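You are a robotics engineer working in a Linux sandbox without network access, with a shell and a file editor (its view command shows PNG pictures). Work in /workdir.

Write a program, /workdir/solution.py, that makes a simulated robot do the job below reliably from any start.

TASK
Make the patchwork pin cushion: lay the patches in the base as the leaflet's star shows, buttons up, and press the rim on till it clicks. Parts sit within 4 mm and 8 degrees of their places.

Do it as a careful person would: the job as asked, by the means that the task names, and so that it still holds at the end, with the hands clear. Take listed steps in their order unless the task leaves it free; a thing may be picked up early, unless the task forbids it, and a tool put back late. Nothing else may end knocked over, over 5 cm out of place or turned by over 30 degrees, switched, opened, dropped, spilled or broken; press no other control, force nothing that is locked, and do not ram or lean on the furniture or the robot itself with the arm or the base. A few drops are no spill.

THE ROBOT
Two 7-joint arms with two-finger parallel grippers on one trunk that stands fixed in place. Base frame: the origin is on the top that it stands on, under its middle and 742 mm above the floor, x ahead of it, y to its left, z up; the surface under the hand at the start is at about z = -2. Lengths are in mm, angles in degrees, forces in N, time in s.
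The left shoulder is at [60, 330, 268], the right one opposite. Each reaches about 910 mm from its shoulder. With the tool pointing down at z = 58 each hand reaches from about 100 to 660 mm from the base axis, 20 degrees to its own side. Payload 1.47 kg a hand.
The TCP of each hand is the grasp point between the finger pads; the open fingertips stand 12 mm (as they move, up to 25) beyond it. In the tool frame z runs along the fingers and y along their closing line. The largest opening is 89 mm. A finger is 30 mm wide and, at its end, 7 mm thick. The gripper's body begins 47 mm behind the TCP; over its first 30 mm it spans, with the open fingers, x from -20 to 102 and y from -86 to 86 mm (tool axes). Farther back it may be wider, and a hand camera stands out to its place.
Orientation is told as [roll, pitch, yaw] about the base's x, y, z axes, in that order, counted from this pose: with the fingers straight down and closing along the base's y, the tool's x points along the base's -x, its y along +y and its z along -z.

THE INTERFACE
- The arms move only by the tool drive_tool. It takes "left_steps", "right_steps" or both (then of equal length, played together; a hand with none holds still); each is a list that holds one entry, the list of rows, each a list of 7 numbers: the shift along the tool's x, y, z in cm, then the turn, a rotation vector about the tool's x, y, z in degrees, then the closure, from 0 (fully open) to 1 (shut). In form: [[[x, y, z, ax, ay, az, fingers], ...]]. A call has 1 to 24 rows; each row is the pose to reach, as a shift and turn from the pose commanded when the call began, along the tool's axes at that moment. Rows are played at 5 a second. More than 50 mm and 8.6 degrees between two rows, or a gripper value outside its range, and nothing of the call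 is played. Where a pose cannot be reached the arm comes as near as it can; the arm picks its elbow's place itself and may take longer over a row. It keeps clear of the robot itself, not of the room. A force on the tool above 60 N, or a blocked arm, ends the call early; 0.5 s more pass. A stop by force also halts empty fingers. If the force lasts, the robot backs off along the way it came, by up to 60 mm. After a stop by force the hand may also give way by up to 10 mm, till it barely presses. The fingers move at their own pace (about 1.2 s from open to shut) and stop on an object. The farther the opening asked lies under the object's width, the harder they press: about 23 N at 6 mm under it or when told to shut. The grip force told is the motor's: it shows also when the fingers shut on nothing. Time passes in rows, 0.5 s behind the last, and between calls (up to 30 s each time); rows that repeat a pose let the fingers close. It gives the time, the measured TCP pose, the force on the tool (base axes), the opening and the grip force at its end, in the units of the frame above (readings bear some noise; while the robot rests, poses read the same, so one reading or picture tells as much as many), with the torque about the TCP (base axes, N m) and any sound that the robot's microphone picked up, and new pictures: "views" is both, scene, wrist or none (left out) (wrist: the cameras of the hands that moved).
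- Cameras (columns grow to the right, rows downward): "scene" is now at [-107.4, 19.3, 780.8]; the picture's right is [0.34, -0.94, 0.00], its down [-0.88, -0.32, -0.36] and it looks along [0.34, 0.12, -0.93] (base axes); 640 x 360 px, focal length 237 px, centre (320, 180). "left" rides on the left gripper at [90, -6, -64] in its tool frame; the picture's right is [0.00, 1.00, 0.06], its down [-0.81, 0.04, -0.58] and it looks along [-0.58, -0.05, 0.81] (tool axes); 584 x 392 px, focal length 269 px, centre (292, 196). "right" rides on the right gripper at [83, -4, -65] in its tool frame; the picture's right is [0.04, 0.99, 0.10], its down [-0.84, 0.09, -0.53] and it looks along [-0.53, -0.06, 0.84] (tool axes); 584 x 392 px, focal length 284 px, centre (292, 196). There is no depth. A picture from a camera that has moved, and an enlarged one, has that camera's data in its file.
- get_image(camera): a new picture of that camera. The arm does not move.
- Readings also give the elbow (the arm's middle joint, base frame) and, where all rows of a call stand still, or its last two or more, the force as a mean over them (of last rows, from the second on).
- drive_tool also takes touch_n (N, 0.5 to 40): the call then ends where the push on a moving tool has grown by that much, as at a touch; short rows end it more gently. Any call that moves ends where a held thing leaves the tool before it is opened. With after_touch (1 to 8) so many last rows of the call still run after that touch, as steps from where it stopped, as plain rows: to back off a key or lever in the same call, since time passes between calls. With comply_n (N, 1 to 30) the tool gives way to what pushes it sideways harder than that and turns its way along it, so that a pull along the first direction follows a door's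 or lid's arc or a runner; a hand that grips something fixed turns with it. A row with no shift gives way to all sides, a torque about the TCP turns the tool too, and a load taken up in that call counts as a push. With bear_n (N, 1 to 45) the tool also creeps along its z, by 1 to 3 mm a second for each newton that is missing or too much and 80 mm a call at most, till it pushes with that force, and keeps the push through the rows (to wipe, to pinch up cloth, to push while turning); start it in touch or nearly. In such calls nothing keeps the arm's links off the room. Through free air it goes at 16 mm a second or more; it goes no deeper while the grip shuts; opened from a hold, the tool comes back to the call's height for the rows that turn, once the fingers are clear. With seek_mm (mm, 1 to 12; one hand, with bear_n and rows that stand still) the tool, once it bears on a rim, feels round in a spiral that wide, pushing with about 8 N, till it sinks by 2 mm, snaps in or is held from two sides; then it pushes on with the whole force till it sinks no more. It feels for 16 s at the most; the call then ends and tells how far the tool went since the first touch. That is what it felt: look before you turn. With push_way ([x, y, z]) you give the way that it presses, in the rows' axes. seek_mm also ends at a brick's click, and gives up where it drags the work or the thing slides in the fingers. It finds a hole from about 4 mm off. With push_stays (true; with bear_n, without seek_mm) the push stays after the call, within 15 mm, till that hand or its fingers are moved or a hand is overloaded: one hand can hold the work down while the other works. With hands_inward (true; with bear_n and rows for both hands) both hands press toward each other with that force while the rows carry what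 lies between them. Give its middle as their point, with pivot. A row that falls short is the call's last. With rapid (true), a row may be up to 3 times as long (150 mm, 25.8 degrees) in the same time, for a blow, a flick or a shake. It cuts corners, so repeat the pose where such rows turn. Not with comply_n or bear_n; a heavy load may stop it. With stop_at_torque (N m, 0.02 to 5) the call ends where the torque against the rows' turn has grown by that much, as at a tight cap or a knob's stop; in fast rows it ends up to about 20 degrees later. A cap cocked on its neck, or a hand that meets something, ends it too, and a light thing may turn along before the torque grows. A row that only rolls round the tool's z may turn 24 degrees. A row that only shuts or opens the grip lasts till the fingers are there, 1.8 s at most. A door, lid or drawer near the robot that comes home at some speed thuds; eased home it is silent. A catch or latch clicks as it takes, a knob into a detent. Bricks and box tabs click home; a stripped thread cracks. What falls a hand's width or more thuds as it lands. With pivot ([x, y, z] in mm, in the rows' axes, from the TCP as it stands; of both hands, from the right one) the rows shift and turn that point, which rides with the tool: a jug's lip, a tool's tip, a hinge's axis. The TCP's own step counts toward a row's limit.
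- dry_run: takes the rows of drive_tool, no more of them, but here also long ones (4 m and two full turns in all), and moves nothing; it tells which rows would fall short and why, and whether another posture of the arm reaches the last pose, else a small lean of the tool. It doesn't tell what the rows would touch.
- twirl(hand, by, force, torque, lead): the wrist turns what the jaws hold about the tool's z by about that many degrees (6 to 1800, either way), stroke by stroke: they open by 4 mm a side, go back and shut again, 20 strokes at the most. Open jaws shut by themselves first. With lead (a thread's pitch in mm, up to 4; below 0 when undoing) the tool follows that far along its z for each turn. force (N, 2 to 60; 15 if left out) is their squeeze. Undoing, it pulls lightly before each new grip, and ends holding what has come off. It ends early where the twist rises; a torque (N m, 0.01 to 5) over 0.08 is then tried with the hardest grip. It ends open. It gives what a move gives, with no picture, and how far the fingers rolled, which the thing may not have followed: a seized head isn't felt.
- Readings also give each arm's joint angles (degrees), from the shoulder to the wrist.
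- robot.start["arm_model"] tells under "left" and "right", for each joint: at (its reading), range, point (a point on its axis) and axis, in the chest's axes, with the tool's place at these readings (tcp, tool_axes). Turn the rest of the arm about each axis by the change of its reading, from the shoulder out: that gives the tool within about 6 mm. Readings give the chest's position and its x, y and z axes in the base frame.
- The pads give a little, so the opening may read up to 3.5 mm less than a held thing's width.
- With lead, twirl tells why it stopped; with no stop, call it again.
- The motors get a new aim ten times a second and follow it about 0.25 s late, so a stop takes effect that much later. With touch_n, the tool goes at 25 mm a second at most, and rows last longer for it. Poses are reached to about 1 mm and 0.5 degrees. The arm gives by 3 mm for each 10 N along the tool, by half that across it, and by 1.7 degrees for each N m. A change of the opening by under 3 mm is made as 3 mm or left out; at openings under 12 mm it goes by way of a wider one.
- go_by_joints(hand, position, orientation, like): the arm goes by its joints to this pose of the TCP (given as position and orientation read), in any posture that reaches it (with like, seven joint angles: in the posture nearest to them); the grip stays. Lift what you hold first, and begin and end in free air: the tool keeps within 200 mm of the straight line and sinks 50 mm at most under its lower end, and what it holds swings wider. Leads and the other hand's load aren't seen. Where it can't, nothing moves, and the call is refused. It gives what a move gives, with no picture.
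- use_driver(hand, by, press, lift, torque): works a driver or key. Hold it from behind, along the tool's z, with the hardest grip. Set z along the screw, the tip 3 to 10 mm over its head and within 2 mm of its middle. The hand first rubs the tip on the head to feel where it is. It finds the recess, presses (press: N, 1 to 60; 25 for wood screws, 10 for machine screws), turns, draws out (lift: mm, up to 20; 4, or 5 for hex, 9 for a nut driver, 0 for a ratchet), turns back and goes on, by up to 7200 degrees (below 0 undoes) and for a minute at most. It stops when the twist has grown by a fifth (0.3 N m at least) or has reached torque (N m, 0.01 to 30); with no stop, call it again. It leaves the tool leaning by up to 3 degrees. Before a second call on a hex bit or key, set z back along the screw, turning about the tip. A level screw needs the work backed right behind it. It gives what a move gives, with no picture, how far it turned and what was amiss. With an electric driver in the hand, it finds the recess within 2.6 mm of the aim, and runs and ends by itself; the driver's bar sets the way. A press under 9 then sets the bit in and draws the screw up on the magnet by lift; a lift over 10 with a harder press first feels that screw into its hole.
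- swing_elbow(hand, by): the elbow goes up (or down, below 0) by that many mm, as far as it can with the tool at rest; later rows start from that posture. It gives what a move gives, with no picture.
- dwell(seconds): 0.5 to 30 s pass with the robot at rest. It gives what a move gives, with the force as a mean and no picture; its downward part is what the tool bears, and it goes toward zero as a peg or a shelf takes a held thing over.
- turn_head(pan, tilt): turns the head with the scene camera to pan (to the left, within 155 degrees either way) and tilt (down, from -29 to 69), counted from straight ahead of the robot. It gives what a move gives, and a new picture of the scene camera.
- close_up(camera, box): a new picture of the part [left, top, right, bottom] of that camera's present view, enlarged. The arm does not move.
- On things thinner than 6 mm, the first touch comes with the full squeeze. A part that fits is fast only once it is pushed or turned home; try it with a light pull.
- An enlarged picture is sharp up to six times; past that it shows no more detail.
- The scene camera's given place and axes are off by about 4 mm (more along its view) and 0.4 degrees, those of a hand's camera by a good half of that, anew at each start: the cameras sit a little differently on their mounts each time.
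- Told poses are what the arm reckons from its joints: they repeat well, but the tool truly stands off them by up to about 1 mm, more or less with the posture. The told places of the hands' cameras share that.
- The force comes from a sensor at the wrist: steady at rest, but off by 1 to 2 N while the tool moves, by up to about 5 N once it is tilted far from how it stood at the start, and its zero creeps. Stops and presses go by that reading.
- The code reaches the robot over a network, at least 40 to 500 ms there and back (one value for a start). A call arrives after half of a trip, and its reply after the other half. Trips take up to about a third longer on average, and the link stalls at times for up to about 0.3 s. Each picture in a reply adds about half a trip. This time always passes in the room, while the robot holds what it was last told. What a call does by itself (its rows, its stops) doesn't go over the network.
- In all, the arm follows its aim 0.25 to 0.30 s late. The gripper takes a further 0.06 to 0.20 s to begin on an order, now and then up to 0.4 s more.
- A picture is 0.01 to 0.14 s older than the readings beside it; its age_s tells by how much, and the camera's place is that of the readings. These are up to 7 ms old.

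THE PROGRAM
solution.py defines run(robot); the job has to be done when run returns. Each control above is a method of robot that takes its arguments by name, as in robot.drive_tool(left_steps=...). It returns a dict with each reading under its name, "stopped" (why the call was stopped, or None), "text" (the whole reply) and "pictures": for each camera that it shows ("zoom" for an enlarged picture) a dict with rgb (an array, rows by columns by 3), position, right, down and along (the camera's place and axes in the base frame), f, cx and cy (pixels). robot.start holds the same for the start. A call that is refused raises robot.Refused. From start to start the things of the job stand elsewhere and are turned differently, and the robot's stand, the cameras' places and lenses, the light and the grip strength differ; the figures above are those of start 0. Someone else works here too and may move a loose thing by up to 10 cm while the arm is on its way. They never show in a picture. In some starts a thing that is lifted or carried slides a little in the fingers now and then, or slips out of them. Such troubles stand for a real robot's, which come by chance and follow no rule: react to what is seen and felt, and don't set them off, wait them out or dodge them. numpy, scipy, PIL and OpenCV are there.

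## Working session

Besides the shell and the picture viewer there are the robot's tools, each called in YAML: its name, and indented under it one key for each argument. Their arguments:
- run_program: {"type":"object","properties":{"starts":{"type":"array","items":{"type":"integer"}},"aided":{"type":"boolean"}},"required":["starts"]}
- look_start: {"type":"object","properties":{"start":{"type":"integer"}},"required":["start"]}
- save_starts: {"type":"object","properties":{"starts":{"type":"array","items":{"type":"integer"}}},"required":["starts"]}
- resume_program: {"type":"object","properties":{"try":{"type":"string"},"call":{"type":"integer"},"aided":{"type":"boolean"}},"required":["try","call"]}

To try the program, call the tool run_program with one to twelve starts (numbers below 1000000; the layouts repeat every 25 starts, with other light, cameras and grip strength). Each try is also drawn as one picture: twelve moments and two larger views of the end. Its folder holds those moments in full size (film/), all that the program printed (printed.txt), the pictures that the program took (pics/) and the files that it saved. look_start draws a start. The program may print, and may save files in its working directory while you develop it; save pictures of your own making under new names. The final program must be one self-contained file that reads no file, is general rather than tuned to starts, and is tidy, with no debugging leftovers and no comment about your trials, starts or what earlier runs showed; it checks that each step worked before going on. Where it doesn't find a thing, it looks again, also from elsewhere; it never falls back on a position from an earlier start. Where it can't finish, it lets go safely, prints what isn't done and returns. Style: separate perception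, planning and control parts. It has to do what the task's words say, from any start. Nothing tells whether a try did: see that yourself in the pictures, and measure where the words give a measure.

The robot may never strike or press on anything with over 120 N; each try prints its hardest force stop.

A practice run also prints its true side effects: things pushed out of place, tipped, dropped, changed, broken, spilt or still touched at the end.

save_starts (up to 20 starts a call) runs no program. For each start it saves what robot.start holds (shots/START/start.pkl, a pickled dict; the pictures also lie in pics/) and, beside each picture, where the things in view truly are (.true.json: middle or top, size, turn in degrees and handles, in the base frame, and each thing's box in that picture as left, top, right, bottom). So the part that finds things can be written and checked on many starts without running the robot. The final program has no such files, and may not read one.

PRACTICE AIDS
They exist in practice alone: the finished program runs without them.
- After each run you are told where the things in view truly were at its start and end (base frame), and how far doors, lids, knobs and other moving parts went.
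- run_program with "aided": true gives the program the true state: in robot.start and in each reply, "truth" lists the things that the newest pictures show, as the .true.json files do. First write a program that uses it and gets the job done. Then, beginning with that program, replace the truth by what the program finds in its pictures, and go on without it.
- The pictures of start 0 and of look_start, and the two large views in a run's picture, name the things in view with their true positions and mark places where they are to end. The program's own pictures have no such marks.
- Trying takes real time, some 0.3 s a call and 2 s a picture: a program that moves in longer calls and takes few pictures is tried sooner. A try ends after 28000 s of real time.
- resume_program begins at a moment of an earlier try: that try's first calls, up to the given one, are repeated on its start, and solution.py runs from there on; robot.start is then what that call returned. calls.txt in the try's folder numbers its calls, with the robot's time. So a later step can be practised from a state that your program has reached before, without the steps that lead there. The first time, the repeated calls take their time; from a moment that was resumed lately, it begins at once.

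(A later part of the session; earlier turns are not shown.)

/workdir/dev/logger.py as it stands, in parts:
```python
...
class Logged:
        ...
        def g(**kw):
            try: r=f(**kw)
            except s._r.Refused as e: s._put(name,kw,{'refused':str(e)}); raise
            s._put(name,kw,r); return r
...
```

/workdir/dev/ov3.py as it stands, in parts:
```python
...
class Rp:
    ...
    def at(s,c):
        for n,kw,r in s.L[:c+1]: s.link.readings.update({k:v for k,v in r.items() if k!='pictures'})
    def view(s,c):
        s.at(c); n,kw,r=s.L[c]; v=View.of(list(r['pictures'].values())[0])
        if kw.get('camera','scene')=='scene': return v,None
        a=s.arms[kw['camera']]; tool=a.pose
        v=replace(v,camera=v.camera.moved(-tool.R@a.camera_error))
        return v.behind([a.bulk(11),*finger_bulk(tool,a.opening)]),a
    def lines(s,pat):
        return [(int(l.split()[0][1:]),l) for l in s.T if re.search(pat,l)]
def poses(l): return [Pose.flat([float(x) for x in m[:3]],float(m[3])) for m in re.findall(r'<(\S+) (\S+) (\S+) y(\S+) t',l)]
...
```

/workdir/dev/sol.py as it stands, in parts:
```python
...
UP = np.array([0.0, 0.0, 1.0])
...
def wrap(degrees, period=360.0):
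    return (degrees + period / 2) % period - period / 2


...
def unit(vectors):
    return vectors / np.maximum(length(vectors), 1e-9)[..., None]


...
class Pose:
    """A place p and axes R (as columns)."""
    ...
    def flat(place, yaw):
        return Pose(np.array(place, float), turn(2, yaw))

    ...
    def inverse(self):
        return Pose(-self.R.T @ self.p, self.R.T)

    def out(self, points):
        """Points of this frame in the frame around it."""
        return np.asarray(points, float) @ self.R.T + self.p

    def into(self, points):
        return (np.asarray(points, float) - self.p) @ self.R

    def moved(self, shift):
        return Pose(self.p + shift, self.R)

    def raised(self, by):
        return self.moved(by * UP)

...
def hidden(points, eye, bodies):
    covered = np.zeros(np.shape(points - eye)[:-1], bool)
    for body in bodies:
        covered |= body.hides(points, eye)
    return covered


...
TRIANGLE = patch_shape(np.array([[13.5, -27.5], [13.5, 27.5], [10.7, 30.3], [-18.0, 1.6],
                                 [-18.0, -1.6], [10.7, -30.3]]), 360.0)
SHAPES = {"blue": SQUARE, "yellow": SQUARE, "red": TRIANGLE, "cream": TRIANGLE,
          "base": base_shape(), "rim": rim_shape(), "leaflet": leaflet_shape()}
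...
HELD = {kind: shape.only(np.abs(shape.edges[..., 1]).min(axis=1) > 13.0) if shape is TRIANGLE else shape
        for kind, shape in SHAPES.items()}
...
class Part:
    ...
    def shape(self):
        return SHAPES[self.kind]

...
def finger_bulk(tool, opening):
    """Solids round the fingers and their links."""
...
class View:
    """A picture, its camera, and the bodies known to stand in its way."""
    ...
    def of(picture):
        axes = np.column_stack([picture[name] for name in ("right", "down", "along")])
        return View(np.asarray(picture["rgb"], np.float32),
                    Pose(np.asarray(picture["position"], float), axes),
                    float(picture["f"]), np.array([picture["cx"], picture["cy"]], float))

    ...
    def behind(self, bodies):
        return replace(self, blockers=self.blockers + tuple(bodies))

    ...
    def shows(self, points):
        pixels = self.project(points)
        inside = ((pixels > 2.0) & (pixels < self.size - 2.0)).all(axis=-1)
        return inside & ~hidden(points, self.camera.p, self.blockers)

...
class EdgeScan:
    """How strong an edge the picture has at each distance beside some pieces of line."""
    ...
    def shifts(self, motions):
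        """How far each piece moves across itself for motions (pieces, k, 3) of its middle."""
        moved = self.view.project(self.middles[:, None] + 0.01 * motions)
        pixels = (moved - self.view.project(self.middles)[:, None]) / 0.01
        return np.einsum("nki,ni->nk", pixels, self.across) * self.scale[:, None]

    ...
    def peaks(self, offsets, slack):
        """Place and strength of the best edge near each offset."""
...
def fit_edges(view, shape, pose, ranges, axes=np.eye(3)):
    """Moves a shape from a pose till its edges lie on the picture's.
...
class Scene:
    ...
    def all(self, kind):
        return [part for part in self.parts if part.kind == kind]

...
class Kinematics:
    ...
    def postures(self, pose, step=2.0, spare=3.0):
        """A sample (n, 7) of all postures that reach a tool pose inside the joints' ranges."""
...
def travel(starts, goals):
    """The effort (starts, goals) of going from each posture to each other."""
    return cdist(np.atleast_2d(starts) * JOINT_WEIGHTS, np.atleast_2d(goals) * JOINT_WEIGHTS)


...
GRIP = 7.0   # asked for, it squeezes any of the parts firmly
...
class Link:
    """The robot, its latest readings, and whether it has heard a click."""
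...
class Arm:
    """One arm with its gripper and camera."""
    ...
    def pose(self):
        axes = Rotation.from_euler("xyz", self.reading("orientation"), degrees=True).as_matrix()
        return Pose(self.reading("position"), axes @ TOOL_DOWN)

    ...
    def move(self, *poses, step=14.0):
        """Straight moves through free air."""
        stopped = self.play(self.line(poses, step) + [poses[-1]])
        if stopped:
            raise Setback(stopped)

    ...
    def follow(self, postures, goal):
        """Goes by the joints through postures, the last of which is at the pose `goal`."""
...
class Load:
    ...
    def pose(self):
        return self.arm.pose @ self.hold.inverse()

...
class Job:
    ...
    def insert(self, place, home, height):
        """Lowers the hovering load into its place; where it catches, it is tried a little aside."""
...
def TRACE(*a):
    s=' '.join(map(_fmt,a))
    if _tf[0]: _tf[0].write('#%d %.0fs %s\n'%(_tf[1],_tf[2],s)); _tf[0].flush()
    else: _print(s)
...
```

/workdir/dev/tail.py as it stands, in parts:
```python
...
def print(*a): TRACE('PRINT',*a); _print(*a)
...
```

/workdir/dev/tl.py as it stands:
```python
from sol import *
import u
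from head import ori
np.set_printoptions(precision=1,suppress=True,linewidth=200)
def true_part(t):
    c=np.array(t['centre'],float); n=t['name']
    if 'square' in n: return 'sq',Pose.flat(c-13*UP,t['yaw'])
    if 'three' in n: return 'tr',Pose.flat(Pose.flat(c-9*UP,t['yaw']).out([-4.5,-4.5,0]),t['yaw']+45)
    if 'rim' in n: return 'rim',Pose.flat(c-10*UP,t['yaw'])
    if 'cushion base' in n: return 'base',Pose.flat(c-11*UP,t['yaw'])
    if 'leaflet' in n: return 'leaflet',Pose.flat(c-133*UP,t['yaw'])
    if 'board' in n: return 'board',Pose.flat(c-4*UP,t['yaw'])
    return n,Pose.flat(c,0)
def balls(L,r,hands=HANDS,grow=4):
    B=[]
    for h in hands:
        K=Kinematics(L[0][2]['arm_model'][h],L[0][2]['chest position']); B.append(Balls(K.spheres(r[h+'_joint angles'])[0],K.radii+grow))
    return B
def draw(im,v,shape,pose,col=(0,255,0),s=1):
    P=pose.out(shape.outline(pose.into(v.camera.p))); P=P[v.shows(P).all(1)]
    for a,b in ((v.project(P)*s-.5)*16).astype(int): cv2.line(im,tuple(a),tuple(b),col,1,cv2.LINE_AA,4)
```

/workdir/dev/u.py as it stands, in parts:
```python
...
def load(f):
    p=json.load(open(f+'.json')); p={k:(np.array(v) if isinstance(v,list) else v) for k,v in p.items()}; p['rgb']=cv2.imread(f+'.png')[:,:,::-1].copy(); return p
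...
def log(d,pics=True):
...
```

View /workdir/dev/m.png

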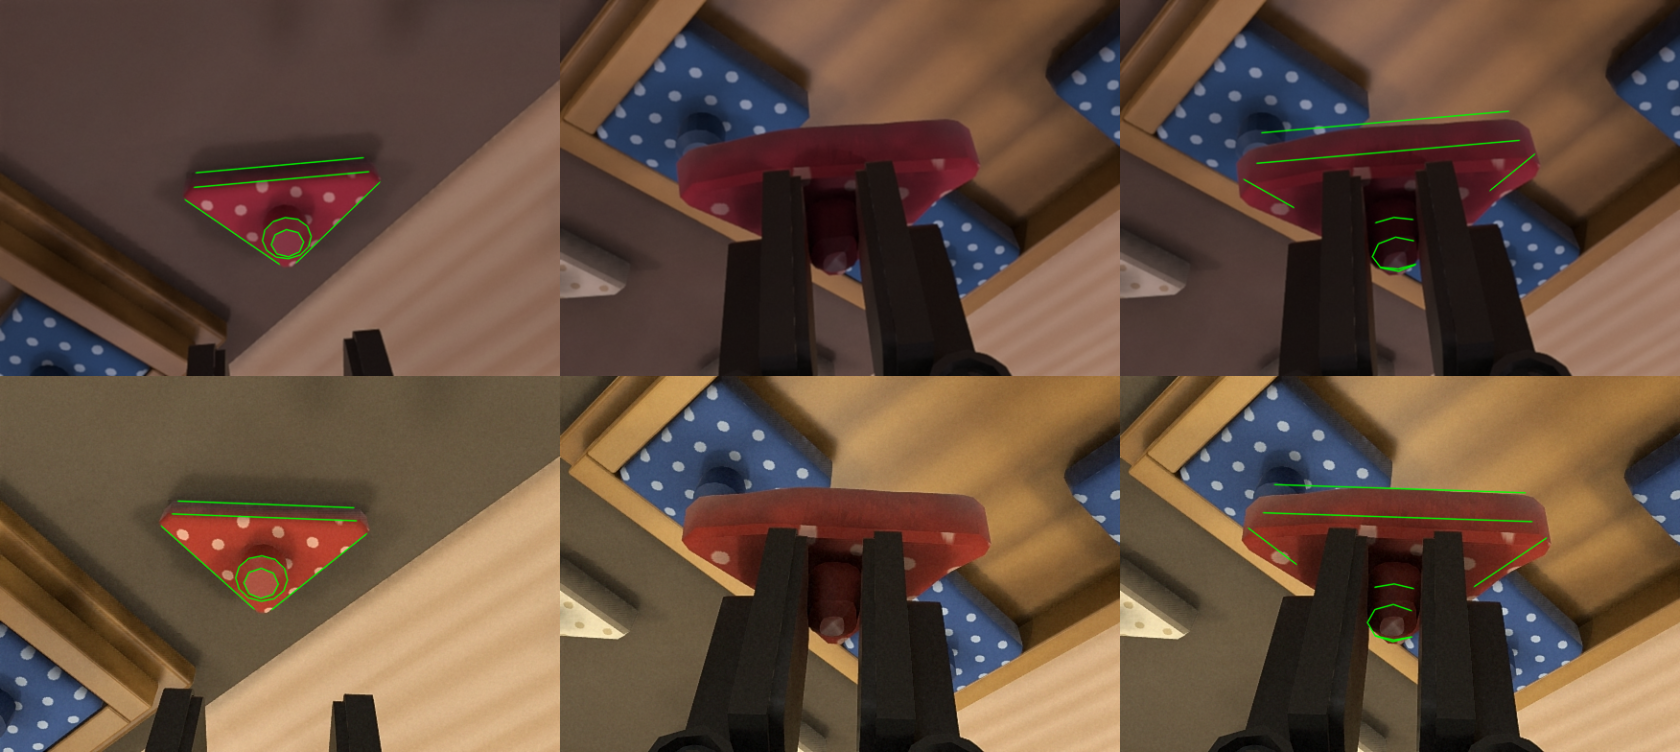

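```bash
cd /workdir && python - <<'E'
import cv2,glob,numpy as np,json
for f in glob.glob('shots/0/pics/*.true.json'):
    for t in json.load(open(f))['things']:
        if 'three' in t['name']: print(t); break
fs=sorted(glob.glob('/workdir/runs/012_start2/pics/*zoom*.png'))[-6:]
a=[cv2.imread(f) for f in (fs[0],fs[3],fs[5])]; print(a[0].shape)
h=a[0].shape[0]
T=[(255*(x[int(h*.48):]/255.)**.7).astype('u1') for x in a]
cv2.imwrite('/workdir/dev/m.png',np.vstack(T))
E
```

```text
{'name': 'three-cornered patch', 'centre': [201.0, 28.0, 15.0], 'size': [42.0, 42.0, 26.0], 'yaw': -86.0, 'tilt': 0, 'foot_top_z': [-2.0, 32.0], 'box': [344, 171, 356, 186]}
{'name': 'three-cornered patch', 'centre': [201.0, 28.0, 15.0], 'size': [42.0, 42.0, 26.0], 'yaw': -86.0, 'tilt': 0, 'foot_top_z': [-2.0, 32.0]}
{'name': 'three-cornered patch', 'centre': [201.0, 28.0, 15.0], 'size': [42.0, 42.0, 26.0], 'yaw': -86.0, 'tilt': 0, 'foot_top_z': [-2.0, 32.0]}
(392, 584, 3)
```

View /workdir/dev/m.png

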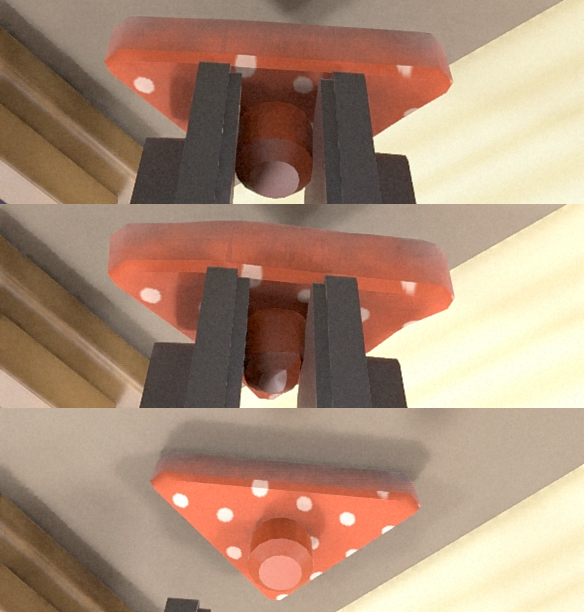

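```bash
cd /workdir/dev; cat > held.py <<'E'
from ov3 import *
import pickle
def picks(run):
    R=Rp(run); out=[]
    for ci,l in R.lines('inspect'):
        kind=l.split()[3]
        t=[x for c,x in R.lines('pick touch') if c==ci+2]; g=[c for c,x in R.lines('gripped') if c==ci+4]
        if not t or not g or kind=='rim': continue
        rise,pitch=map(float,t[0].split()[5:7]); p=poses(l)[1]
        v,a=R.view(ci); ray=p.p+12*UP-v.camera.p; p2=fit_edges(v,SHAPES[kind],p.moved(ray*rise/ray[2]),(2,2,0,0,0,2)).pose
        R.at(g[0]); tool=a.pose; hold=p2.inverse()@tool; ac=hold.R[:,1]; hold=hold.moved(-ac*(ac@hold.p))
        nxt=min([c for c,x in R.lines('inspect') if c>ci]+[9999])
        cl=[c for c,x in R.lines(' load ') if ci<c<nxt]
        out.append(dict(run=run,kind=kind,ci=ci,v=v,p=p2,hold=hold,pitch=pitch,rise=rise,held=[(c,R.view(c)[0],a.pose) for c in cl[:2]]))
    return out
def resid(v,shape,pose,reach=3):
    E=shape.edges; ok=~hidden(E.mean(1),pose.into(v.camera.p),shape.bulk); P=pose.out(E); ok&=v.shows(P).all(1)
    sc=EdgeScan(v,P[ok],reach+1); d=E[ok,1]-E[ok,0]; n=unit(np.stack([d[:,1],-d[:,0],0*d[:,0]],1))@pose.R.T
    k=sc.shifts(n[:,None])[:,0]; pl,st=sc.peaks(np.zeros(ok.sum()),reach/1.5)
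    r=np.full(len(E),np.nan); r[ok]=np.where(st>.35,pl/k,np.nan); return r
E
python - <<'E'
from held import *
import warnings; warnings.simplefilter('ignore')
A={}
for s in range(8):
    for d in picks(f'013_start{s}'):
        sh=SHAPES[d['kind']]
        if sh is not TRIANGLE: continue
        yaw=wrap(d['hold'].yaw-180); key='front' if abs(yaw)<30 else 'back' if abs(yaw)>150 else 'side'
        A.setdefault('table '+key,[]).append(resid(d['v'],sh,d['p'],1.5))
        for c,v,tool in d['held'][:1]: A.setdefault('held '+key+(' pitched' if d['pitch']>5 else ''),[]).append(resid(v,sh,tool@d['hold'].inverse()))
print({k:len(v) for k,v in A.items()})
for i,e in enumerate(TRIANGLE.edges.mean(1)):
    print(e,' | '.join('%5.1f %3.1f %2d'%(np.nanmedian(x),1.48*np.nanmedian(abs(x-np.nanmedian(x))),np.isfinite(x).sum()) if np.isfinite(x).any() else ' '*12 for x in (np.array(v)[:,i] for v in A.values())))
E
```

```text
{'table front': 59, 'held front': 51, 'held front pitched': 4}
[ 13.5 -22.8  12. ]   0.1 0.2 59 |  -2.0 0.9 50 |  -4.2 0.3  3
[ 13.5 -16.2  12. ]  -0.0 0.4 59 |  -2.0 0.9 41 |  -4.0 0.1  3
[13.5 -9.8 12. ]   0.1 0.2 59 |  -2.4 0.8 40 |  -5.1 1.5  3
[13.5 -3.2 12. ]   0.1 0.2 59 |  -2.0 1.1 40 |  -3.4 0.5  3
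[13.5  3.2 12. ]   0.1 0.1 59 |  -2.3 1.6 40 |  -3.1 0.8  3
[13.5  9.8 12. ]   0.1 0.2 59 |  -2.5 0.8 40 |  -2.0 2.2  3
[13.5 16.2 12. ]   0.0 0.3 59 |  -1.6 0.6 42 |  -2.1 2.3  3
[13.5 22.8 12. ]  -0.0 0.4 59 |  -2.0 0.7 51 |  -1.3 2.6  4
[ 7.4 27.  12. ]  -0.0 0.1 58 |   2.7 0.8 50 |   3.1 2.6  4
[ 3.  22.6 12. ]  -0.0 0.1 59 |   2.2 0.8 51 |   1.1 0.7  3
[-1.4 18.2 12. ]  -0.0 0.1 59 |   1.8 1.2  6 |   1.6 0.0  1
[-5.9 13.7 12. ]   0.0 0.1 59 |              |             
[-10.3   9.3  12. ]   0.0 0.1 58 |              |             
[-14.7   4.9  12. ]   0.0 0.1 58 |              |             
[-14.7  -4.9  12. ]  -0.0 0.1 58 |              |             
[-10.3  -9.3  12. ]  -0.0 0.1 59 |              |             
[ -5.9 -13.7  12. ]  -0.0 0.1 59 |              |             
[ -1.4 -18.2  12. ]  -0.0 0.1 59 |   2.6 0.7  9 |   4.0 0.5  2
[  3.  -22.6  12. ]   0.0 0.1 59 |   2.0 0.7 51 |   3.3 0.1  3
[  7.4 -27.   12. ]  -0.0 0.1 59 |   2.6 0.8 49 |   3.7 1.3  4
[ 13.5 -22.8   2.4]   0.1 0.2 53 |  -0.1 0.9 51 |  -1.8 0.7  4
[ 13.5 -16.2   2.4]   0.1 0.2 53 |   0.1 0.8 51 |  -1.3 0.4  3
[13.5 -9.8  2.4]   0.1 0.2 56 |   0.3 0.7 51 |  -1.0 0.4  3
[13.5 -3.2  2.4]   0.2 0.2 53 |   0.5 0.8 51 |  -0.5 0.7  3
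[13.5  3.2  2.4]   0.2 0.1 51 |   0.7 0.7 51 |  -0.1 1.0  3
[13.5  9.8  2.4]   0.1 0.2 55 |   0.5 0.7 51 |  -0.1 1.0  3
[13.5 16.2  2.4]   0.1 0.2 55 |  -0.4 0.6 51 |  -0.8 0.7  3
[13.5 22.8  2.4]   0.1 0.3 52 |  -1.2 0.7 51 |  -0.4 1.8  4
[ 7.4 27.   2.4]  -0.1 0.0  1 |              |             
[ 3.  22.6  2.4]  -0.1 0.0  1 |              |             
[-1.4 18.2  2.4]  -0.2 0.0  1 |              |             
[-5.9 13.7  2.4]  -0.1 0.0  1 |              |             
[-10.3   9.3   2.4]  -0.2 0.0  1 |              |             
[-14.7   4.9   2.4]  -0.2 0.0  1 |              |             
[-14.7  -4.9   2.4]  -0.3 0.0  1 |              |             
[-10.3  -9.3   2.4]  -0.3 0.0  1 |              |             
[ -5.9 -13.7   2.4]  -0.3 0.0  1 |              |             
[ -1.4 -18.2   2.4]  -0.4 0.0  1 |              |             
[  3.  -22.6   2.4]  -0.1 0.0  1 |              |             
[  7.4 -27.    2.4]  -0.1 0.0  1 |              |             
[ 6.7  1.8 23.4]  -0.1 0.1 59 |  -2.8 0.8 44 |  -3.4 0.9  3
[ 4.9  4.9 23.4]  -0.1 0.1 59 |              |             
[ 1.8  6.7 23.4]   0.2 0.4 53 |              |             
[-1.8  6.7 23.4]   0.0 0.1 50 |              |             
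[-4.9  4.9 23.4]   0.1 0.4 59 |              |             
[-6.7  1.8 23.4]   0.1 1.2 59 |  -0.1 1.2 50 |   1.1 0.5  4
[-6.7 -1.8 23.4]  -0.0 1.2 59 |  -0.5 1.3 49 |   0.6 0.8  3
[-4.9 -4.9 23.4]   0.8 1.0 57 |              |             
[-1.8 -6.7 23.4]   0.1 0.2 55 |              |             
[ 1.8 -6.7 23.4]   0.1 0.3 47 |              |             
[ 4.9 -4.9 23.4]  -0.1 0.1 59 |              |             
[ 6.7 -1.8 23.4]  -0.2 0.1 59 |  -2.7 0.8 45 |  -3.7 1.6  4
[ 4.   1.7 26. ]  -0.1 0.1 47 |  -1.5 1.4 51 |  -2.5 1.4  4
[ 1.7  4.  26. ]  -0.0 0.1 50 |  -2.0 0.8 30 |   0.2 0.2  2
[-1.7  4.  26. ]   0.0 0.0 56 |  -0.0 0.5 30 |   0.4 0.5  2
[-4.   1.7 26. ]   0.1 0.1 59 |  -0.2 1.0 51 |   0.3 1.2  4
[-4.  -1.7 26. ]   0.1 0.1 59 |  -0.8 1.2 51 |  -0.8 0.6  4
[-1.7 -4.  26. ]   0.0 0.0 57 |  -0.1 0.5 26 |  -0.1 0.2  2
[ 1.7 -4.  26. ]  -0.1 0.1 54 |  -1.6 0.6 26 |  -0.6 2.7  2
[ 4.  -1.7 26. ]  -0.1 0.1 49 |  -1.0 2.0 51 |   2.0 0.2  3
```

```bash
cd /workdir/dev; python - <<'E'
from held import *
import glob
R=Rp('011_start2'); v,a=R.view(107); R.at(110); tool=a.pose; print(tool.p, a.hand)
p=fit_edges(v,TRIANGLE,Pose.flat((689.3,115.4,2.6),124.9),(2,2,3,0,0,2)); TRACE(p); p=p.pose
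fs=sorted(glob.glob('/workdir/runs/012_start2/pics/*zoom*.png'))[-6:]
for f in fs[:5]:
    v=View.of(u.load(f[:-4])); t=v.camera@a.mount.inverse(); v=replace(v,camera=v.camera.moved(-t.R@a.camera_error)).behind(finger_bulk(t,11))
    q=p.raised(20); print(t.p-tool.p); r=resid(v,TRIANGLE,q); print(r[:28])
    TRACE(fit_edges(v,HELD['red'],q,(4,4,0,0,0,4)),fit_edges(v,HELD['red'],q,(5,5,5,0,0,4)),fit_edges(v,TRIANGLE,q,(5,5,5,0,0,4)))
E
```

```text
[690.  115.3  42.4] left
fit<689.4 115.4 2.5 y124.9 t0.0> s0.63 v1.00
[-0.9 -0.  20.9]
[ 0.1  0.  -2.3 -2.6 -2.7 -2.2 -0.3 -0.5  1.6  1.4  nan  nan  nan  nan  nan  nan  nan  nan  0.6  0.7  0.4  0.4  0.3  0.3  0.3  0.1 -0.2 -0.4]
fit<691.1 115.0 22.5 y128.7 t0.0> s0.65 v0.80 fit<687.9 117.1 25.8 y125.9 t0.0> s0.75 v0.90 fit<687.5 117.5 26.2 y125.7 t0.0> s0.69 v0.67
[-1.   0.1 20.4]
[-1.4 -1.3 -1.9 -1.3 -1.1 -1.8 -1.4 -2.5  3.1 -0.8  nan  nan  nan  nan  nan  nan  nan  nan  0.9  1.5  0.8  0.9  0.8  1.   1.1  0.8 -0.3 -1.6]
fit<690.2 114.2 22.5 y125.2 t0.0> s0.50 v0.80 fit<688.5 114.8 24.6 y125.6 t0.0> s0.55 v0.80 fit<690.8 116.8 21.5 y124.2 t0.0> s0.40 v0.61
[-0.8  0.3 20.5]
[-1.2 -1.2 -1.8 -1.2 -1.1 -1.7 -1.5 -2.3  2.9 -1.   nan  nan  nan  nan  nan  nan  nan  nan  1.1  1.7  0.8  0.9  0.8  0.9  1.   0.7 -0.5 -1.8]
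fit<689.9 112.3 22.5 y124.2 t0.0> s0.56 v0.80 fit<688.9 115.1 24.7 y126.0 t0.0> s0.60 v0.80 fit<692.6 114.1 20.4 y124.9 t0.0> s0.41 v0.48
[-0.7  0.1 19.8]
[-1.6  nan  nan  nan  nan  nan  nan -0.9  1.   0.8  nan  nan  nan  nan  nan  nan  nan  nan  1.1  2.   0.4  0.7  0.8  1.5  1.6  1.5  0.7 -0.2]
fit<690.0 114.2 22.5 y124.1 t0.0> s0.54 v0.80 fit<689.6 114.9 23.4 y123.9 t0.0> s0.57 v0.90 fit<687.9 113.6 20.9 y125.5 t0.0> s0.43 v0.63
[-1.   0.  20.1]
[-2.2 -1.9 -1.6 -1.4 -1.  -1.5 -1.  -2.   2.3  1.9  nan  nan  nan  nan  nan  nan  nan  nan  1.3  2.3  0.2  0.5  0.6  1.   1.4  1.2  0.1 -0.9]
fit<690.2 113.4 22.5 y124.7 t0.0> s0.49 v0.80 fit<689.7 113.9 23.3 y124.7 t0.0> s0.51 v0.80 fit<688.4 114.9 24.8 y124.0 t0.0> s0.45 v0.41
```

```bash
cd /workdir; for s in 0 2 3; do echo == $s; grep -E "PRINT|NOT|HEARD|STOP|failed" runs/013_start$s/trace.txt | cut -c1-170 | head -14; done; echo; grep -v plainly runs/013_start3/trace.txt | awk -F'[# ]' '$2>=130 && $2<=160' | cut -c1-150;  grep -v plainly runs/013_start2/trace.txt | awk -F'[# ]' '$2>=225 && $2<=275' | cut -c1-170
```

```text
== 0
#145 240s visit failed go_by_joints was refused: it found no way there; nothing moved [ 31.8 -44.   -0.2 172.9  -0.1  51.1  78.3]
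#146 240s visit failed go_by_joints was refused: it found no way there; nothing moved [  76.7  -47.5  -36.3  169.7  -31.9   56.  -153.9]
#146 240s PRINT Trying again: go_by_joints was refused: it found no way there; nothing moved
#148 242s visit failed go_by_joints was refused: it found no way there; nothing moved [ 51.9  -2.5  -0.1 142.5  -0.   39.9 141.5]
#149 242s visit failed go_by_joints was refused: it found no way there; nothing moved [ 40.6   7.6   0.2 130.   -0.   42.2 130.5]
#150 242s visit failed go_by_joints was refused: it found no way there; nothing moved [ 54.2  -2.5  -2.4 142.5  -0.   39.9  96.5]
#151 242s visit failed go_by_joints was refused: it found no way there; nothing moved [ 47.2   6.4   0.1 131.7  -0.   41.8 137.1]
#152 242s visit failed go_by_joints was refused: it found no way there; nothing moved [ 53.9   3.8  -0.  134.9  -0.   41.1 143.6]
#152 242s PRINT Trying again: go_by_joints was refused: it found no way there; nothing moved
#154 244s visit failed go_by_joints was refused: it found no way there; nothing moved [ 51.9  -2.5  -0.1 142.5  -0.   39.9 141.5]
#155 244s visit failed go_by_joints was refused: it found no way there; nothing moved [ 40.6   7.6   0.2 130.   -0.   42.2 130.5]
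#156 244s visit failed go_by_joints was refused: it found no way there; nothing moved [ 54.2  -2.5  -2.4 142.5  -0.   39.9  96.5]
#157 244s visit failed go_by_joints was refused: it found no way there; nothing moved [ 47.2   6.4   0.1 131.7  -0.   41.8 137.1]
#158 244s visit failed go_by_joints was refused: it found no way there; nothing moved [ 53.9   3.8  -0.  134.9  -0.   41.1 143.6]
== 2
#191 309s PRINT Trying again: a red patch does not go into its place
#254 433s visit failed go_by_joints was refused: it found no way there; nothing moved [ 40.8  47.  -18.   67.3   7.6  81.4 156.4]
#254 433s PRINT Trying again: go_by_joints was refused: it found no way there; nothing moved
#256 436s HEARD thud
#256 436s STOP go_by_joints stopped (right hand): the held thing left the tool; the commanded pose is now the measured one
#256 436s visit failed stopped (right hand): the held thing left the tool; the commanded pose is now the measured one [14.8 41.2  0.3 83.4  0.  40.4 -0.3]
#257 438s PRINT Trying again: a red patch slipped out of the fingers
#300 512s PRINT Trying again: a red part is nowhere to be seen
#343 607s PRINT Trying again: a red part is nowhere to be seen
#343 607s PRINT Not done: a red part is nowhere to be seen
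== 3
#151 256s STOP drive_tool stopped in row 8 (right hand): the held thing left the tool; the commanded pose is now the measured one
#152 257s PRINT Trying again: a red patch slipped out of the fingers
#311 484s PRINT Trying again: the fingers did not come down on a cream patch as they should
#317 494s PRINT Trying again: the fingers did not come down on a cream patch as they should
#323 504s PRINT Trying again: the fingers did not come down on a cream patch as they should
#344 528s PRINT Trying again: a cream patch is not seen clearly in the fingers
#344 528s PRINT Not done: a cream patch is not seen clearly in the fingers

#130 221s load fit<327.4 35.0 72.3 y-142.6 t0.2> s0.55 v0.80 <-3.0 0.7 -0.0 y-2.1 t0.0>
#131 221s base fit<317.3 71.8 4.2 y84.2 t0.0> s0.66 v0.44 <-0.1 0.5 0.4 y-0.2 t0.0>
#133 224s load fit<322.7 31.1 34.4 y-141.6 t0.2> s0.54 v0.80 <-0.4 0.9 -0.0 y-0.7 t0.0>
#134 224s base fit<317.2 72.0 4.2 y84.2 t0.0> s0.56 v0.37 <0.2 0.1 0.0 y0.0 t0.0>
#136 229s lower <-0.1 0.8 -0.5 y-0.1 t0.1> [0.4 0.3 0.8]
#137 231s slid <0.1 -0.2 -0.3 y-0.0 t0.2> [0.6 0.3 0.8]
#140 234s base fit<317.2 71.7 4.0 y84.2 t0.0> s0.67 v0.47 <-0.4 -0.0 -0.2 y-0.0 t0.0>
#140 234s laid red fit<322.9 38.9 9.0 y-138.4 t1.1> s0.66 v1.00 [ 6.1  0.9 -5. ] 2.4 0.9
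#146 244s inspect red <274.7 324.5 3.0 y-47.6 t0.0> [0.87] fit<277.2 327.5 5.0 y-46.4 t0.0> s0.63 v1.00
#148 250s pick touch True -1.5 0.0
#150 253s gripped 10.8 13.0
#151 256s STOP drive_tool stopped in row 8 (right hand): the held thing left the tool; the commanded pose is now the measured one
#152 257s PRINT Trying again: a red patch slipped out of the fingers
#155 262s look_out [290. 270.  15.] 33 []
#157 266s inspect red <271.5 332.2 2.0 y-47.9 t0.0> [0.88] fit<273.2 331.2 3.8 y-47.8 t0.0> s0.64 v1.00
#159 272s pick touch True -0.1 0.0
#225 367s inspect red <254.2 -273.4 3.0 y86.3 t0.0> [0.79] fit<260.1 -269.4 -8.5 y85.4 t0.0> s0.61 v1.00
#227 373s pick touch True 2.1 42.0
#229 376s gripped 10.0 15.9
#234 391s lower <-0.1 0.1 -7.5 y0.2 t0.2> [-0.4  0.6  0.6]
#245 410s inspect red <785.1 -59.6 -5.3 y0.2 t0.2> [0.86] fit<783.4 -60.2 -7.1 y1.4 t0.0> s0.65 v1.00
#247 416s pick touch True -0.8 15.0
#249 419s gripped 10.0 14.3
#254 433s visit failed go_by_joints was refused: it found no way there; nothing moved [ 40.8  47.  -18.   67.3   7.6  81.4 156.4]
#254 433s PRINT Trying again: go_by_joints was refused: it found no way there; nothing moved
#256 436s HEARD thud
#256 436s STOP go_by_joints stopped (right hand): the held thing left the tool; the commanded pose is now the measured one
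#256 436s visit failed stopped (right hand): the held thing left the tool; the commanded pose is now the measured one [14.8 41.2  0.3 83.4  0.  40.4 -0.3]
#257 438s PRINT Trying again: a red patch slipped out of the fingers
#262 446s look_out [710. -60.  15.] 21 ['red']
#264 451s look_out [320. -30.  15.] 25 ['red']
#266 453s look_out [350. 120.  15.] 35 ['red']
```

```bash
cd /workdir/dev; cat > gj.py <<'E'
import sys; sys.path.insert(0,'/workdir/dev')
from tl import *
np.set_printoptions(precision=0,suppress=True,linewidth=200)
L=u.log('/workdir/runs/'+sys.argv[1],False); a,b=int(sys.argv[2]),int(sys.argv[3]); last={}
for i,(n,kw,r) in enumerate(L):
    if n=='go_by_joints' and a<=i<=b:
        h=kw['hand']; A=np.array
        print(i,h,'from',A(last[h+'_position']),A(last[h+'_joint angles']),'to',A(kw['position']),A(kw['orientation']),A(kw['like']),'REFUSED' if 'refused' in r else ('dq',A(r[h+'_joint angles'])-kw['like'],'dp',A(r[h+'_position'])-kw['position'],round(r['time']-last['time'],1)))
    last.update(r)
E
python gj.py 013_start0 135 149 | sed 's/array//g; s/\. / /g; s/  */ /g'; python gj.py 013_start2 215 260 | sed 's/array//g; s/\. / /g; s/  */ /g'
```

```text
137 left from [296 184 126.] [ 31 -30 1 163 0 48 -15.] to [466 327 208.] [ 25 -43 -53.] [ 26 -31 -20 162 77 0 66.] ('dq', ([-0., 0., 0., -0., 1., 0., -1.]), 'dp', ([-0., 0., -0.]), 3.0)
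138 left from [465 328 207.] [ 26 -31 -19 162 78 0 65.] to [189 419 111.] [ -0 0 141.] [ 22 -31 -40 161 153 -47 146.] ('dq', ([-3., 1., 2., -0., 2., 1., -3.]), 'dp', ([0., 0., 0.]), 2.4)
145 left from [188 421 116.] [ 17 -30 -37 160 156 -47 142.] to [443 323 206.] [-26 -44 13.] [ 24 -37 -19 166 78 2 110.] REFUSED
146 left from [188 421 116.] [ 17 -30 -37 160 156 -47 142.] to [448 244 206.] [ 52 2 -132.] [ 47 -39 -37 165 62 4 -6.] REFUSED
148 left from [188 421 115.] [ 17 -30 -37 160 156 -47 142.] to [514 283 205.] [-34 -31 36.] [ 35 -16 -19 151 78 -4 142.] REFUSED
149 left from [188 421 115.] [ 17 -30 -37 160 156 -47 142.] to [550 321 219.] [-32 -35 36.] [ 29 -11 -18 145 78 -3 136.] REFUSED
224 right from [632 -9 127.] [25 43 1 72 11 66 80.] to [ 284 -333 115.] [ 0 42 -64.] [ 6 -12 -31 152 21 73 -152.] ('dq', ([ 0., 0., -0., -0., 0., 0., -0.]), 'dp', ([ 1., -0., 0.]), 7.6)
231 right from [ 288 -330 103.] [ 6 -9 -31 152 23 70 -153.] to [779 -63 105.] [ -0 42 -150.] [ 25 48 -3 84 46 9 -49.] ('dq', ([ 1., 0., -1., -1., 2., 1., -2.]), 'dp', ([ 0., 0., -0.]), 3.4)
237 right from [780 -63 107.] [ 25 48 -3 84 47 9 -50.] to [ 837 -353 452.] [ 17 61 -155.] [ 8 26 -12 77 35 17 -42.] ('dq', ([-1., -0., 2., -0., -1., 0., 1.]), 'dp', ([-0., -0., 0.]), 5.8)
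238 right from [ 837 -353 452.] [ 6 26 -10 77 34 18 -42.] to [ 627 -624 758.] [ 59 74 -140.] [ -9 4 -20 70 24 25 -35.] ('dq', ([ 3., 0., -4., -0., 1., 1., -1.]), 'dp', ([-1., -1., 0.]), 1.4)
239 right from [ 626 -625 758.] [ -6 5 -24 70 25 26 -36.] to [ 158 -924 817.] [ 70 72 174.] [-37 4 -48 63 18 31 -30.] ('dq', ([ 2., -0., -2., 0., 0., -0., -1.]), 'dp', ([-0., 1., -1.]), 1.5)
240 right from [ 158 -923 816.] [-35 4 -50 63 19 31 -30.] to [-327 -723 876.] [ 80 71 126.] [-65 4 -76 55 13 38 -25.] ('dq', ([ 3., -1., -2., 1., -2., -1., 1.]), 'dp', ([-0., 1., -0.]), 1.4)
241 right from [-327 -722 876.] [-62 3 -78 56 10 37 -24.] to [-423 -247 930.] [90 71 78.] [ -93 4 -104 47 7 44 -20.] ('dq', ([-0., -0., 1., -0., -0., 0., -1.]), 'dp', ([1., 1., 0.]), 1.5)
242 right from [-422 -246 930.] [ -93 4 -104 47 7 44 -21.] to [-106 59 974.] [101 72 29.] [-120 4 -132 39 2 50 -16.] ('dq', ([ 5., -1., -3., -1., -1., 0., 0.]), 'dp', ([2., 1., 0.]), 1.5)
243 right from [-104 60 974.] [-116 3 -135 39 0 51 -15.] to [456 267 619.] [ -8 56 -124.] [-145 -27 -145 48 -11 52 0.] ('dq', ([-1., -1., 2., -0., -2., 0., 0.]), 'dp', ([ 3., 0., -4.]), 1.7)
244 right from [459 268 615.] [-146 -28 -143 48 -13 52 0.] to [766 -65 106.] [ -0 15 -165.] [-171 -58 -158 57 -24 54 16.] ('dq', ([-1., 0., 1., 0., -0., -0., 0.]), 'dp', ([ 3., -2., 6.]), 1.5)
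251 right from [764 -66 105.] [-172 -58 -157 58 -25 53 15.] to [364 293 625.] [ -28 44 -152.] [-135 -31 -136 36 -31 69 33.] ('dq', ([ 2., 1., -5., -0., 4., -1., -1.]), 'dp', ([-1., 0., 1.]), 7.1)
252 right from [363 293 627.] [-133 -31 -141 35 -27 68 32.] to [-80 -9 943.] [ -77 43 -150.] [ -98 -5 -114 13 -36 84 51.] ('dq', ([ 1., 0., -2., -0., 1., -0., 0.]), 'dp', ([-0., -1., 1.]), 1.8)
253 right from [-80 -10 944.] [ -97 -5 -116 13 -36 84 52.] to [-214 -473 796.] [-45 28 -76.] [-60 11 -90 22 -26 116 78.] ('dq', ([ -8., 7., -29., -0., 33., -1., -7.]), 'dp', ([1., 0., 0.]), 3.3)
254 right from [-213 -473 796.] [ -68 17 -119 22 8 115 71.] to [ 173 -634 589.] [ -6 33 -26.] [-22 26 -66 31 -15 147 105.] REFUSED
256 right from [-213 -473 796.] [ -73 17 -115 19 9 116 71.] to [ -4 -743 678.] [-15 25 20.] [-40 14 -79 34 9 115 47.] ('dq', ([ -8., 2., -12., -4., 3., 1., 5.]), 'dp', ([-90., 47., 30.]), 1.9)
259 right from [ -99 -693 708.] [-47 16 -93 32 11 114 52.] to [ 60 -809 331.] [-0 0 38.] [ 25 0 -115 100 0 80 52.] ('dq', ([-6., 0., 6., 0., -0., 0., 0.]), 'dp', ([-0., 0., -0.]), 3.1)
260 left from [ 61 810 331.] [ 13 -0 -102 100 -0 80 90.] to [599 593 355.] [ 3 22 -103.] [ 23 17 -52 88 -2 65 52.] ('dq', ([-1., 0., 1., -0., -0., 0., 0.]), 'dp', ([ 1., -1., -1.]), 2.0)
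```

View /workdir/runs/013_start2/film.png

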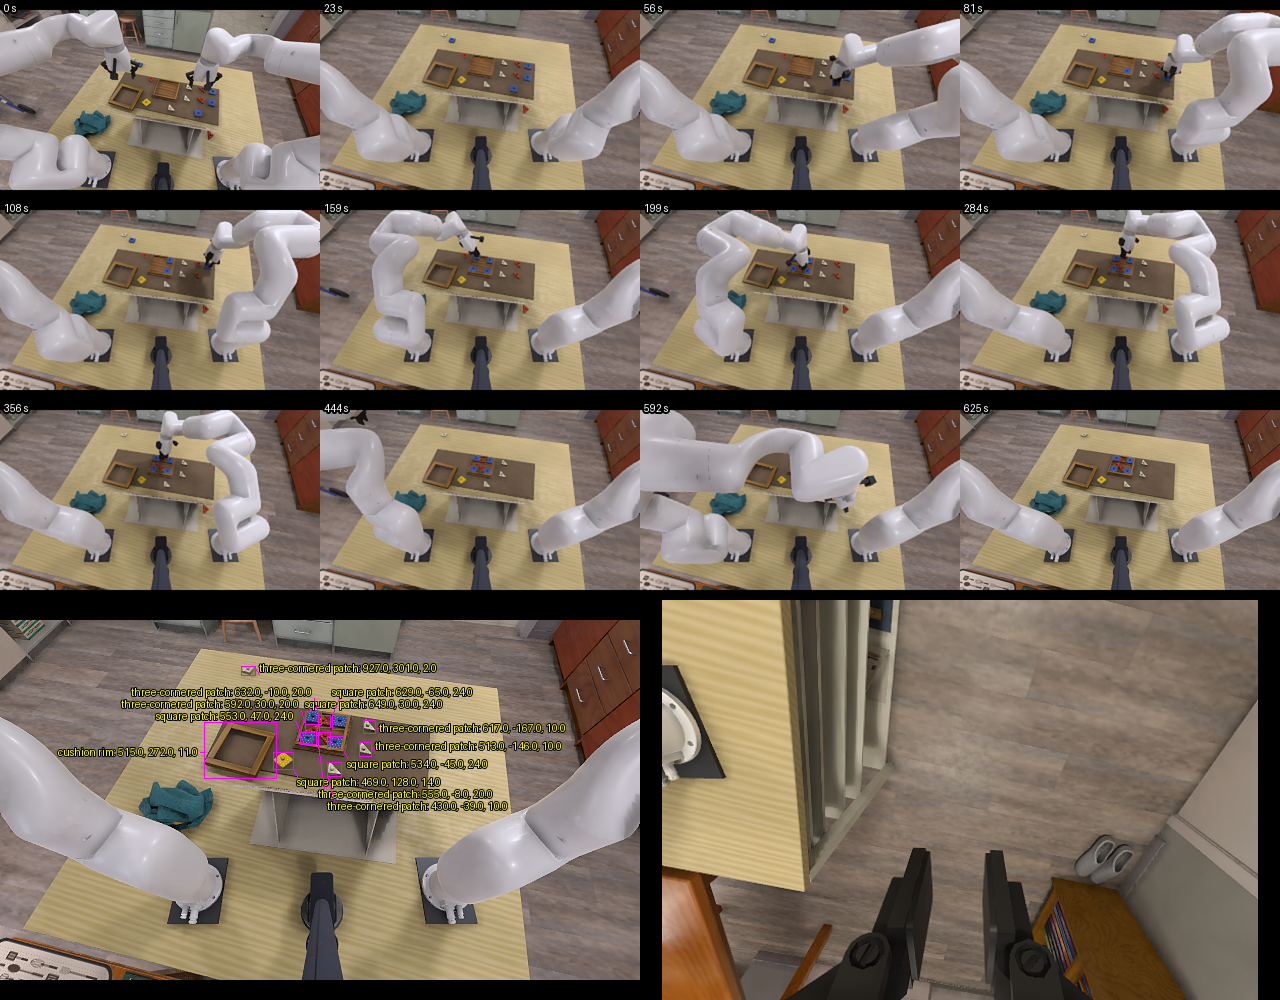

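```bash
cd /workdir && cat > dev/ex4.py <<'E'

def run(robot):
    np.set_printoptions(precision=0,suppress=True,linewidth=200)
    link=Link(robot)
    link.readings['pictures']={h:robot.get_image(camera=h)['pictures'][h] for h in ['left']}
    arm=Arm(link,'left'); arm.asked=GRIP; K=arm.kinematics
    print(K.range.T)
    q0=arm.joints; p0=arm.pose
    def tr(name,q,p=None):
        q=np.array(q,float)
        try: arm.follow([q],p or K.tool(q)); print(name,'ok',arm.joints,q); return True
        except Setback as e: print(name,'REFUSED',q); return False
    def near(p,q):
        Q=K.postures(p); return Q[travel(q,Q).argmin()]
    def back():
        if not tr('  back',q0,p0): arm.move(p0,step=25); print('  drove',arm.joints)
    for name,p in (('up30',p0.raised(30)),('out50',p0.moved([45,20,0])),('far',p0.moved([150,-100,0])),('flipdeliver',Pose.tool((226,166,110),141))):
        if tr(name,near(p,q0),p): back()
    for q in ([24,-37,-19,166,78,2,110],[24,-37,-19,166,78,20,110],[24,-37,-19,166,78,-20,110],[31.8,-44,0,172.9,0,51.1,78.3],[40.6,7.6,0.2,130,0,42.2,130.5]):
        if tr('via',q): back()
    for p in (Pose.tool((300,330,110),141),Pose.tool((226,166,110),141),Pose.tool((420,0,110),90),Pose.tool((420,300,110),90)):
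        arm.move(p,step=30); print('drive',p.p,arm.pose.p,arm.joints)
E
cat dev/sol.py dev/ex4.py > solution.py
```

```text
(no output)
```

resume_program:
  try: "013_start0"
  call: 144

```text
start 0: the program ran to its end; ended at 295 s after 22 calls; force stops 0; side effects: none; picture: runs/014_start0/film.png
truly, at the start (base frame, mm): square patch middle [403.0, 333.0, 19.0], turned -82.0 degrees; square patch middle [401.0, 418.0, 19.0], turned -83.0 degrees; square patch middle [86.0, -82.0, 11.0], turned -93.0 degrees; square patch middle [293.0, 495.0, 19.0], turned -91.0 degrees; three-cornered patch middle [201.0, 28.0, 15.0], turned -86.0 degrees; three-cornered patch middle [392.0, 505.0, 15.0], turned -91.0 degrees; three-cornered patch middle [291.0, 420.0, 15.0], turned -83.0 degrees; three-cornered patch middle [-9.0, -188.0, 7.0], turned 148.0 degrees; three-cornered patch middle [307.0, 327.0, 15.0], turned 90.0 degrees; three-cornered patch middle [413.0, 243.0, 15.0], turned 96.0 degrees; cushion rim middle [360.0, -179.0, 16.0], turned -92.0 degrees; pin cushion leaflet middle [602.0, 233.0, 131.0], turned -87.0 degrees; brown project board middle [308.0, 175.0, 2.0], turned -88.0 degrees; weighted cushion base middle [263.0, 174.0, 17.0], turned -88.0 degrees; teal t-shirt middle [664.0, -195.0, 26.0], its own corners (two of the hem, then the upper outer ends) [[600.0, -179.0, 0.0], [632.0, -265.0, 0.0], [663.0, -291.0, -1.0], [617.0, -114.0, -1.0]], the middle of its top edge [764.0, -213.0, 0.0], 20% lying open
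truly, at the end (base frame, mm): square patch middle [403.0, 333.0, 19.0], turned -82.0 degrees; square patch middle [212.0, 221.0, 29.0], turned -178.0 degrees; square patch middle [312.0, 130.0, 29.0], turned -87.0 degrees; square patch middle [310.0, 224.0, 29.0], turned -88.0 degrees; square patch middle [216.0, 124.0, 29.0], turned -178.0 degrees; three-cornered patch middle [230.0, 398.0, 24.0], turned -120.0 degrees; three-cornered patch middle [266.0, 140.0, 25.0], turned -167.0 degrees; three-cornered patch middle [393.0, 505.0, 15.0], turned -91.0 degrees; three-cornered patch middle [300.0, 182.0, 25.0], turned -93.0 degrees; three-cornered patch middle [201.0, 323.0, 15.0], turned 88.0 degrees; three-cornered patch middle [-9.0, -188.0, 7.0], turned 148.0 degrees; three-cornered patch middle [307.0, 327.0, 15.0], turned 90.0 degrees; three-cornered patch middle [413.0, 243.0, 15.0], turned 96.0 degrees; cushion rim middle [360.0, -179.0, 16.0], turned -92.0 degrees; pin cushion leaflet middle [602.0, 233.0, 131.0], turned -87.0 degrees; brown project board middle [308.0, 175.0, 2.0], turned -88.0 degrees
[[-175. -116. -175.   -3. -175.  -95. -175.]
 [ 175.  118.  175.  181.  175.  178.  175.]]
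up30 ok [ 14. -34. -33. 157. 158. -54. 140.] [ 16. -34. -34. 157. 157. -54. 141.]
  back ok [ 15. -29. -36. 160. 157. -47. 139.] [ 17. -30. -37. 160. 156. -47. 142.]
out50 ok [ 22. -17. -45. 150. 162. -44. 131.] [ 19. -17. -43. 150. 163. -44. 130.]
  back ok [ 14. -29. -35. 160. 158. -47. 139.] [ 17. -30. -37. 160. 156. -47. 142.]
far REFUSED [103. -17. -91. 136. 156. -46. 171.]
flipdeliver ok [ 35. -42.  12. 172.  11.  49.  -2.] [ 34. -41.  13. 172.  11.  49.  -2.]
  back ok [ 14. -29. -35. 160. 158. -47. 139.] [ 17. -30. -37. 160. 156. -47. 142.]
via ok [ 24. -37. -19. 166.  79.   2. 109.] [ 24. -37. -19. 166.  78.   2. 110.]
  back ok [ 15. -29. -35. 160. 157. -47. 140.] [ 17. -30. -37. 160. 156. -47. 142.]
via ok [ 24. -37. -18. 166.  79.  20. 110.] [ 24. -37. -19. 166.  78.  20. 110.]
  back ok [ 14. -29. -36. 160. 158. -47. 139.] [ 17. -30. -37. 160. 156. -47. 142.]
via ok [ 23. -37. -18. 165.  80. -19. 108.] [ 24. -37. -19. 166.  78. -20. 110.]
  back ok [ 15. -29. -35. 160. 157. -47. 140.] [ 17. -30. -37. 160. 156. -47. 142.]
via ok [ 30. -44.   2. 173.   2.  51.  77.] [ 32. -44.   0. 173.   0.  51.  78.]
  back ok [ 14. -28. -35. 160. 158. -46. 139.] [ 17. -30. -37. 160. 156. -47. 142.]
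via ok [ 44.   8.  -4. 130.   1.  42. 130.] [ 41.   8.   0. 130.   0.  42. 130.]
  back ok [ 14. -29. -35. 160. 158. -47. 139.] [ 17. -30. -37. 160. 156. -47. 142.]
drive [300. 330. 110.] [300. 330. 110.] [ 39.  -5. -36. 143. 175. -41. 147.]
drive [226. 166. 110.] [253. 224. 110.] [ 47.  -8. -17. 147. 176. -41. 175.]
drive [420.   0. 110.] [344. 105. 111.] [ 176.  -24. -128.  118.  157.  -50.  174.]
drive [420. 300. 110.] [420. 301. 110.] [ 135.  -29. -116.  119.  147.  -52.  127.]
```

```bash
cd /workdir && tail -24 runs/014_start0/calls.txt | cut -c1-220; ls runs/014_start0 runs/014_start0/film
```

```text
143 237.8 s drive_tool
144 240.1 s drive_tool
145 240.3 s get_image
146 241.4 s go_by_joints
147 242.4 s go_by_joints
148 243.6 s go_by_joints
149 244.7 s go_by_joints
150 246.3 s go_by_joints
151 250.5 s go_by_joints
152 254.3 s go_by_joints
153 256.7 s go_by_joints
154 259.1 s go_by_joints
155 262.2 s go_by_joints
156 264.8 s go_by_joints
157 267.3 s go_by_joints
158 269.8 s go_by_joints
159 273.7 s go_by_joints
160 277.6 s go_by_joints
161 282.2 s go_by_joints
162 286.6 s go_by_joints
163 288.7 s drive_tool
164 290.2 s drive_tool
165 292.6 s drive_tool
166 294.8 s drive_tool
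runs/014_start0:
calls.txt
film
film.png
pics
printed.txt
solution.py

runs/014_start0/film:
00_0s.png
01_22s.png
02_39s.png
03_58s.png
04_81s.png
05_97s.png
06_125s.png
07_150s.png
08_177s.png
09_212s.png
10_250s.png
11_295s.png
```

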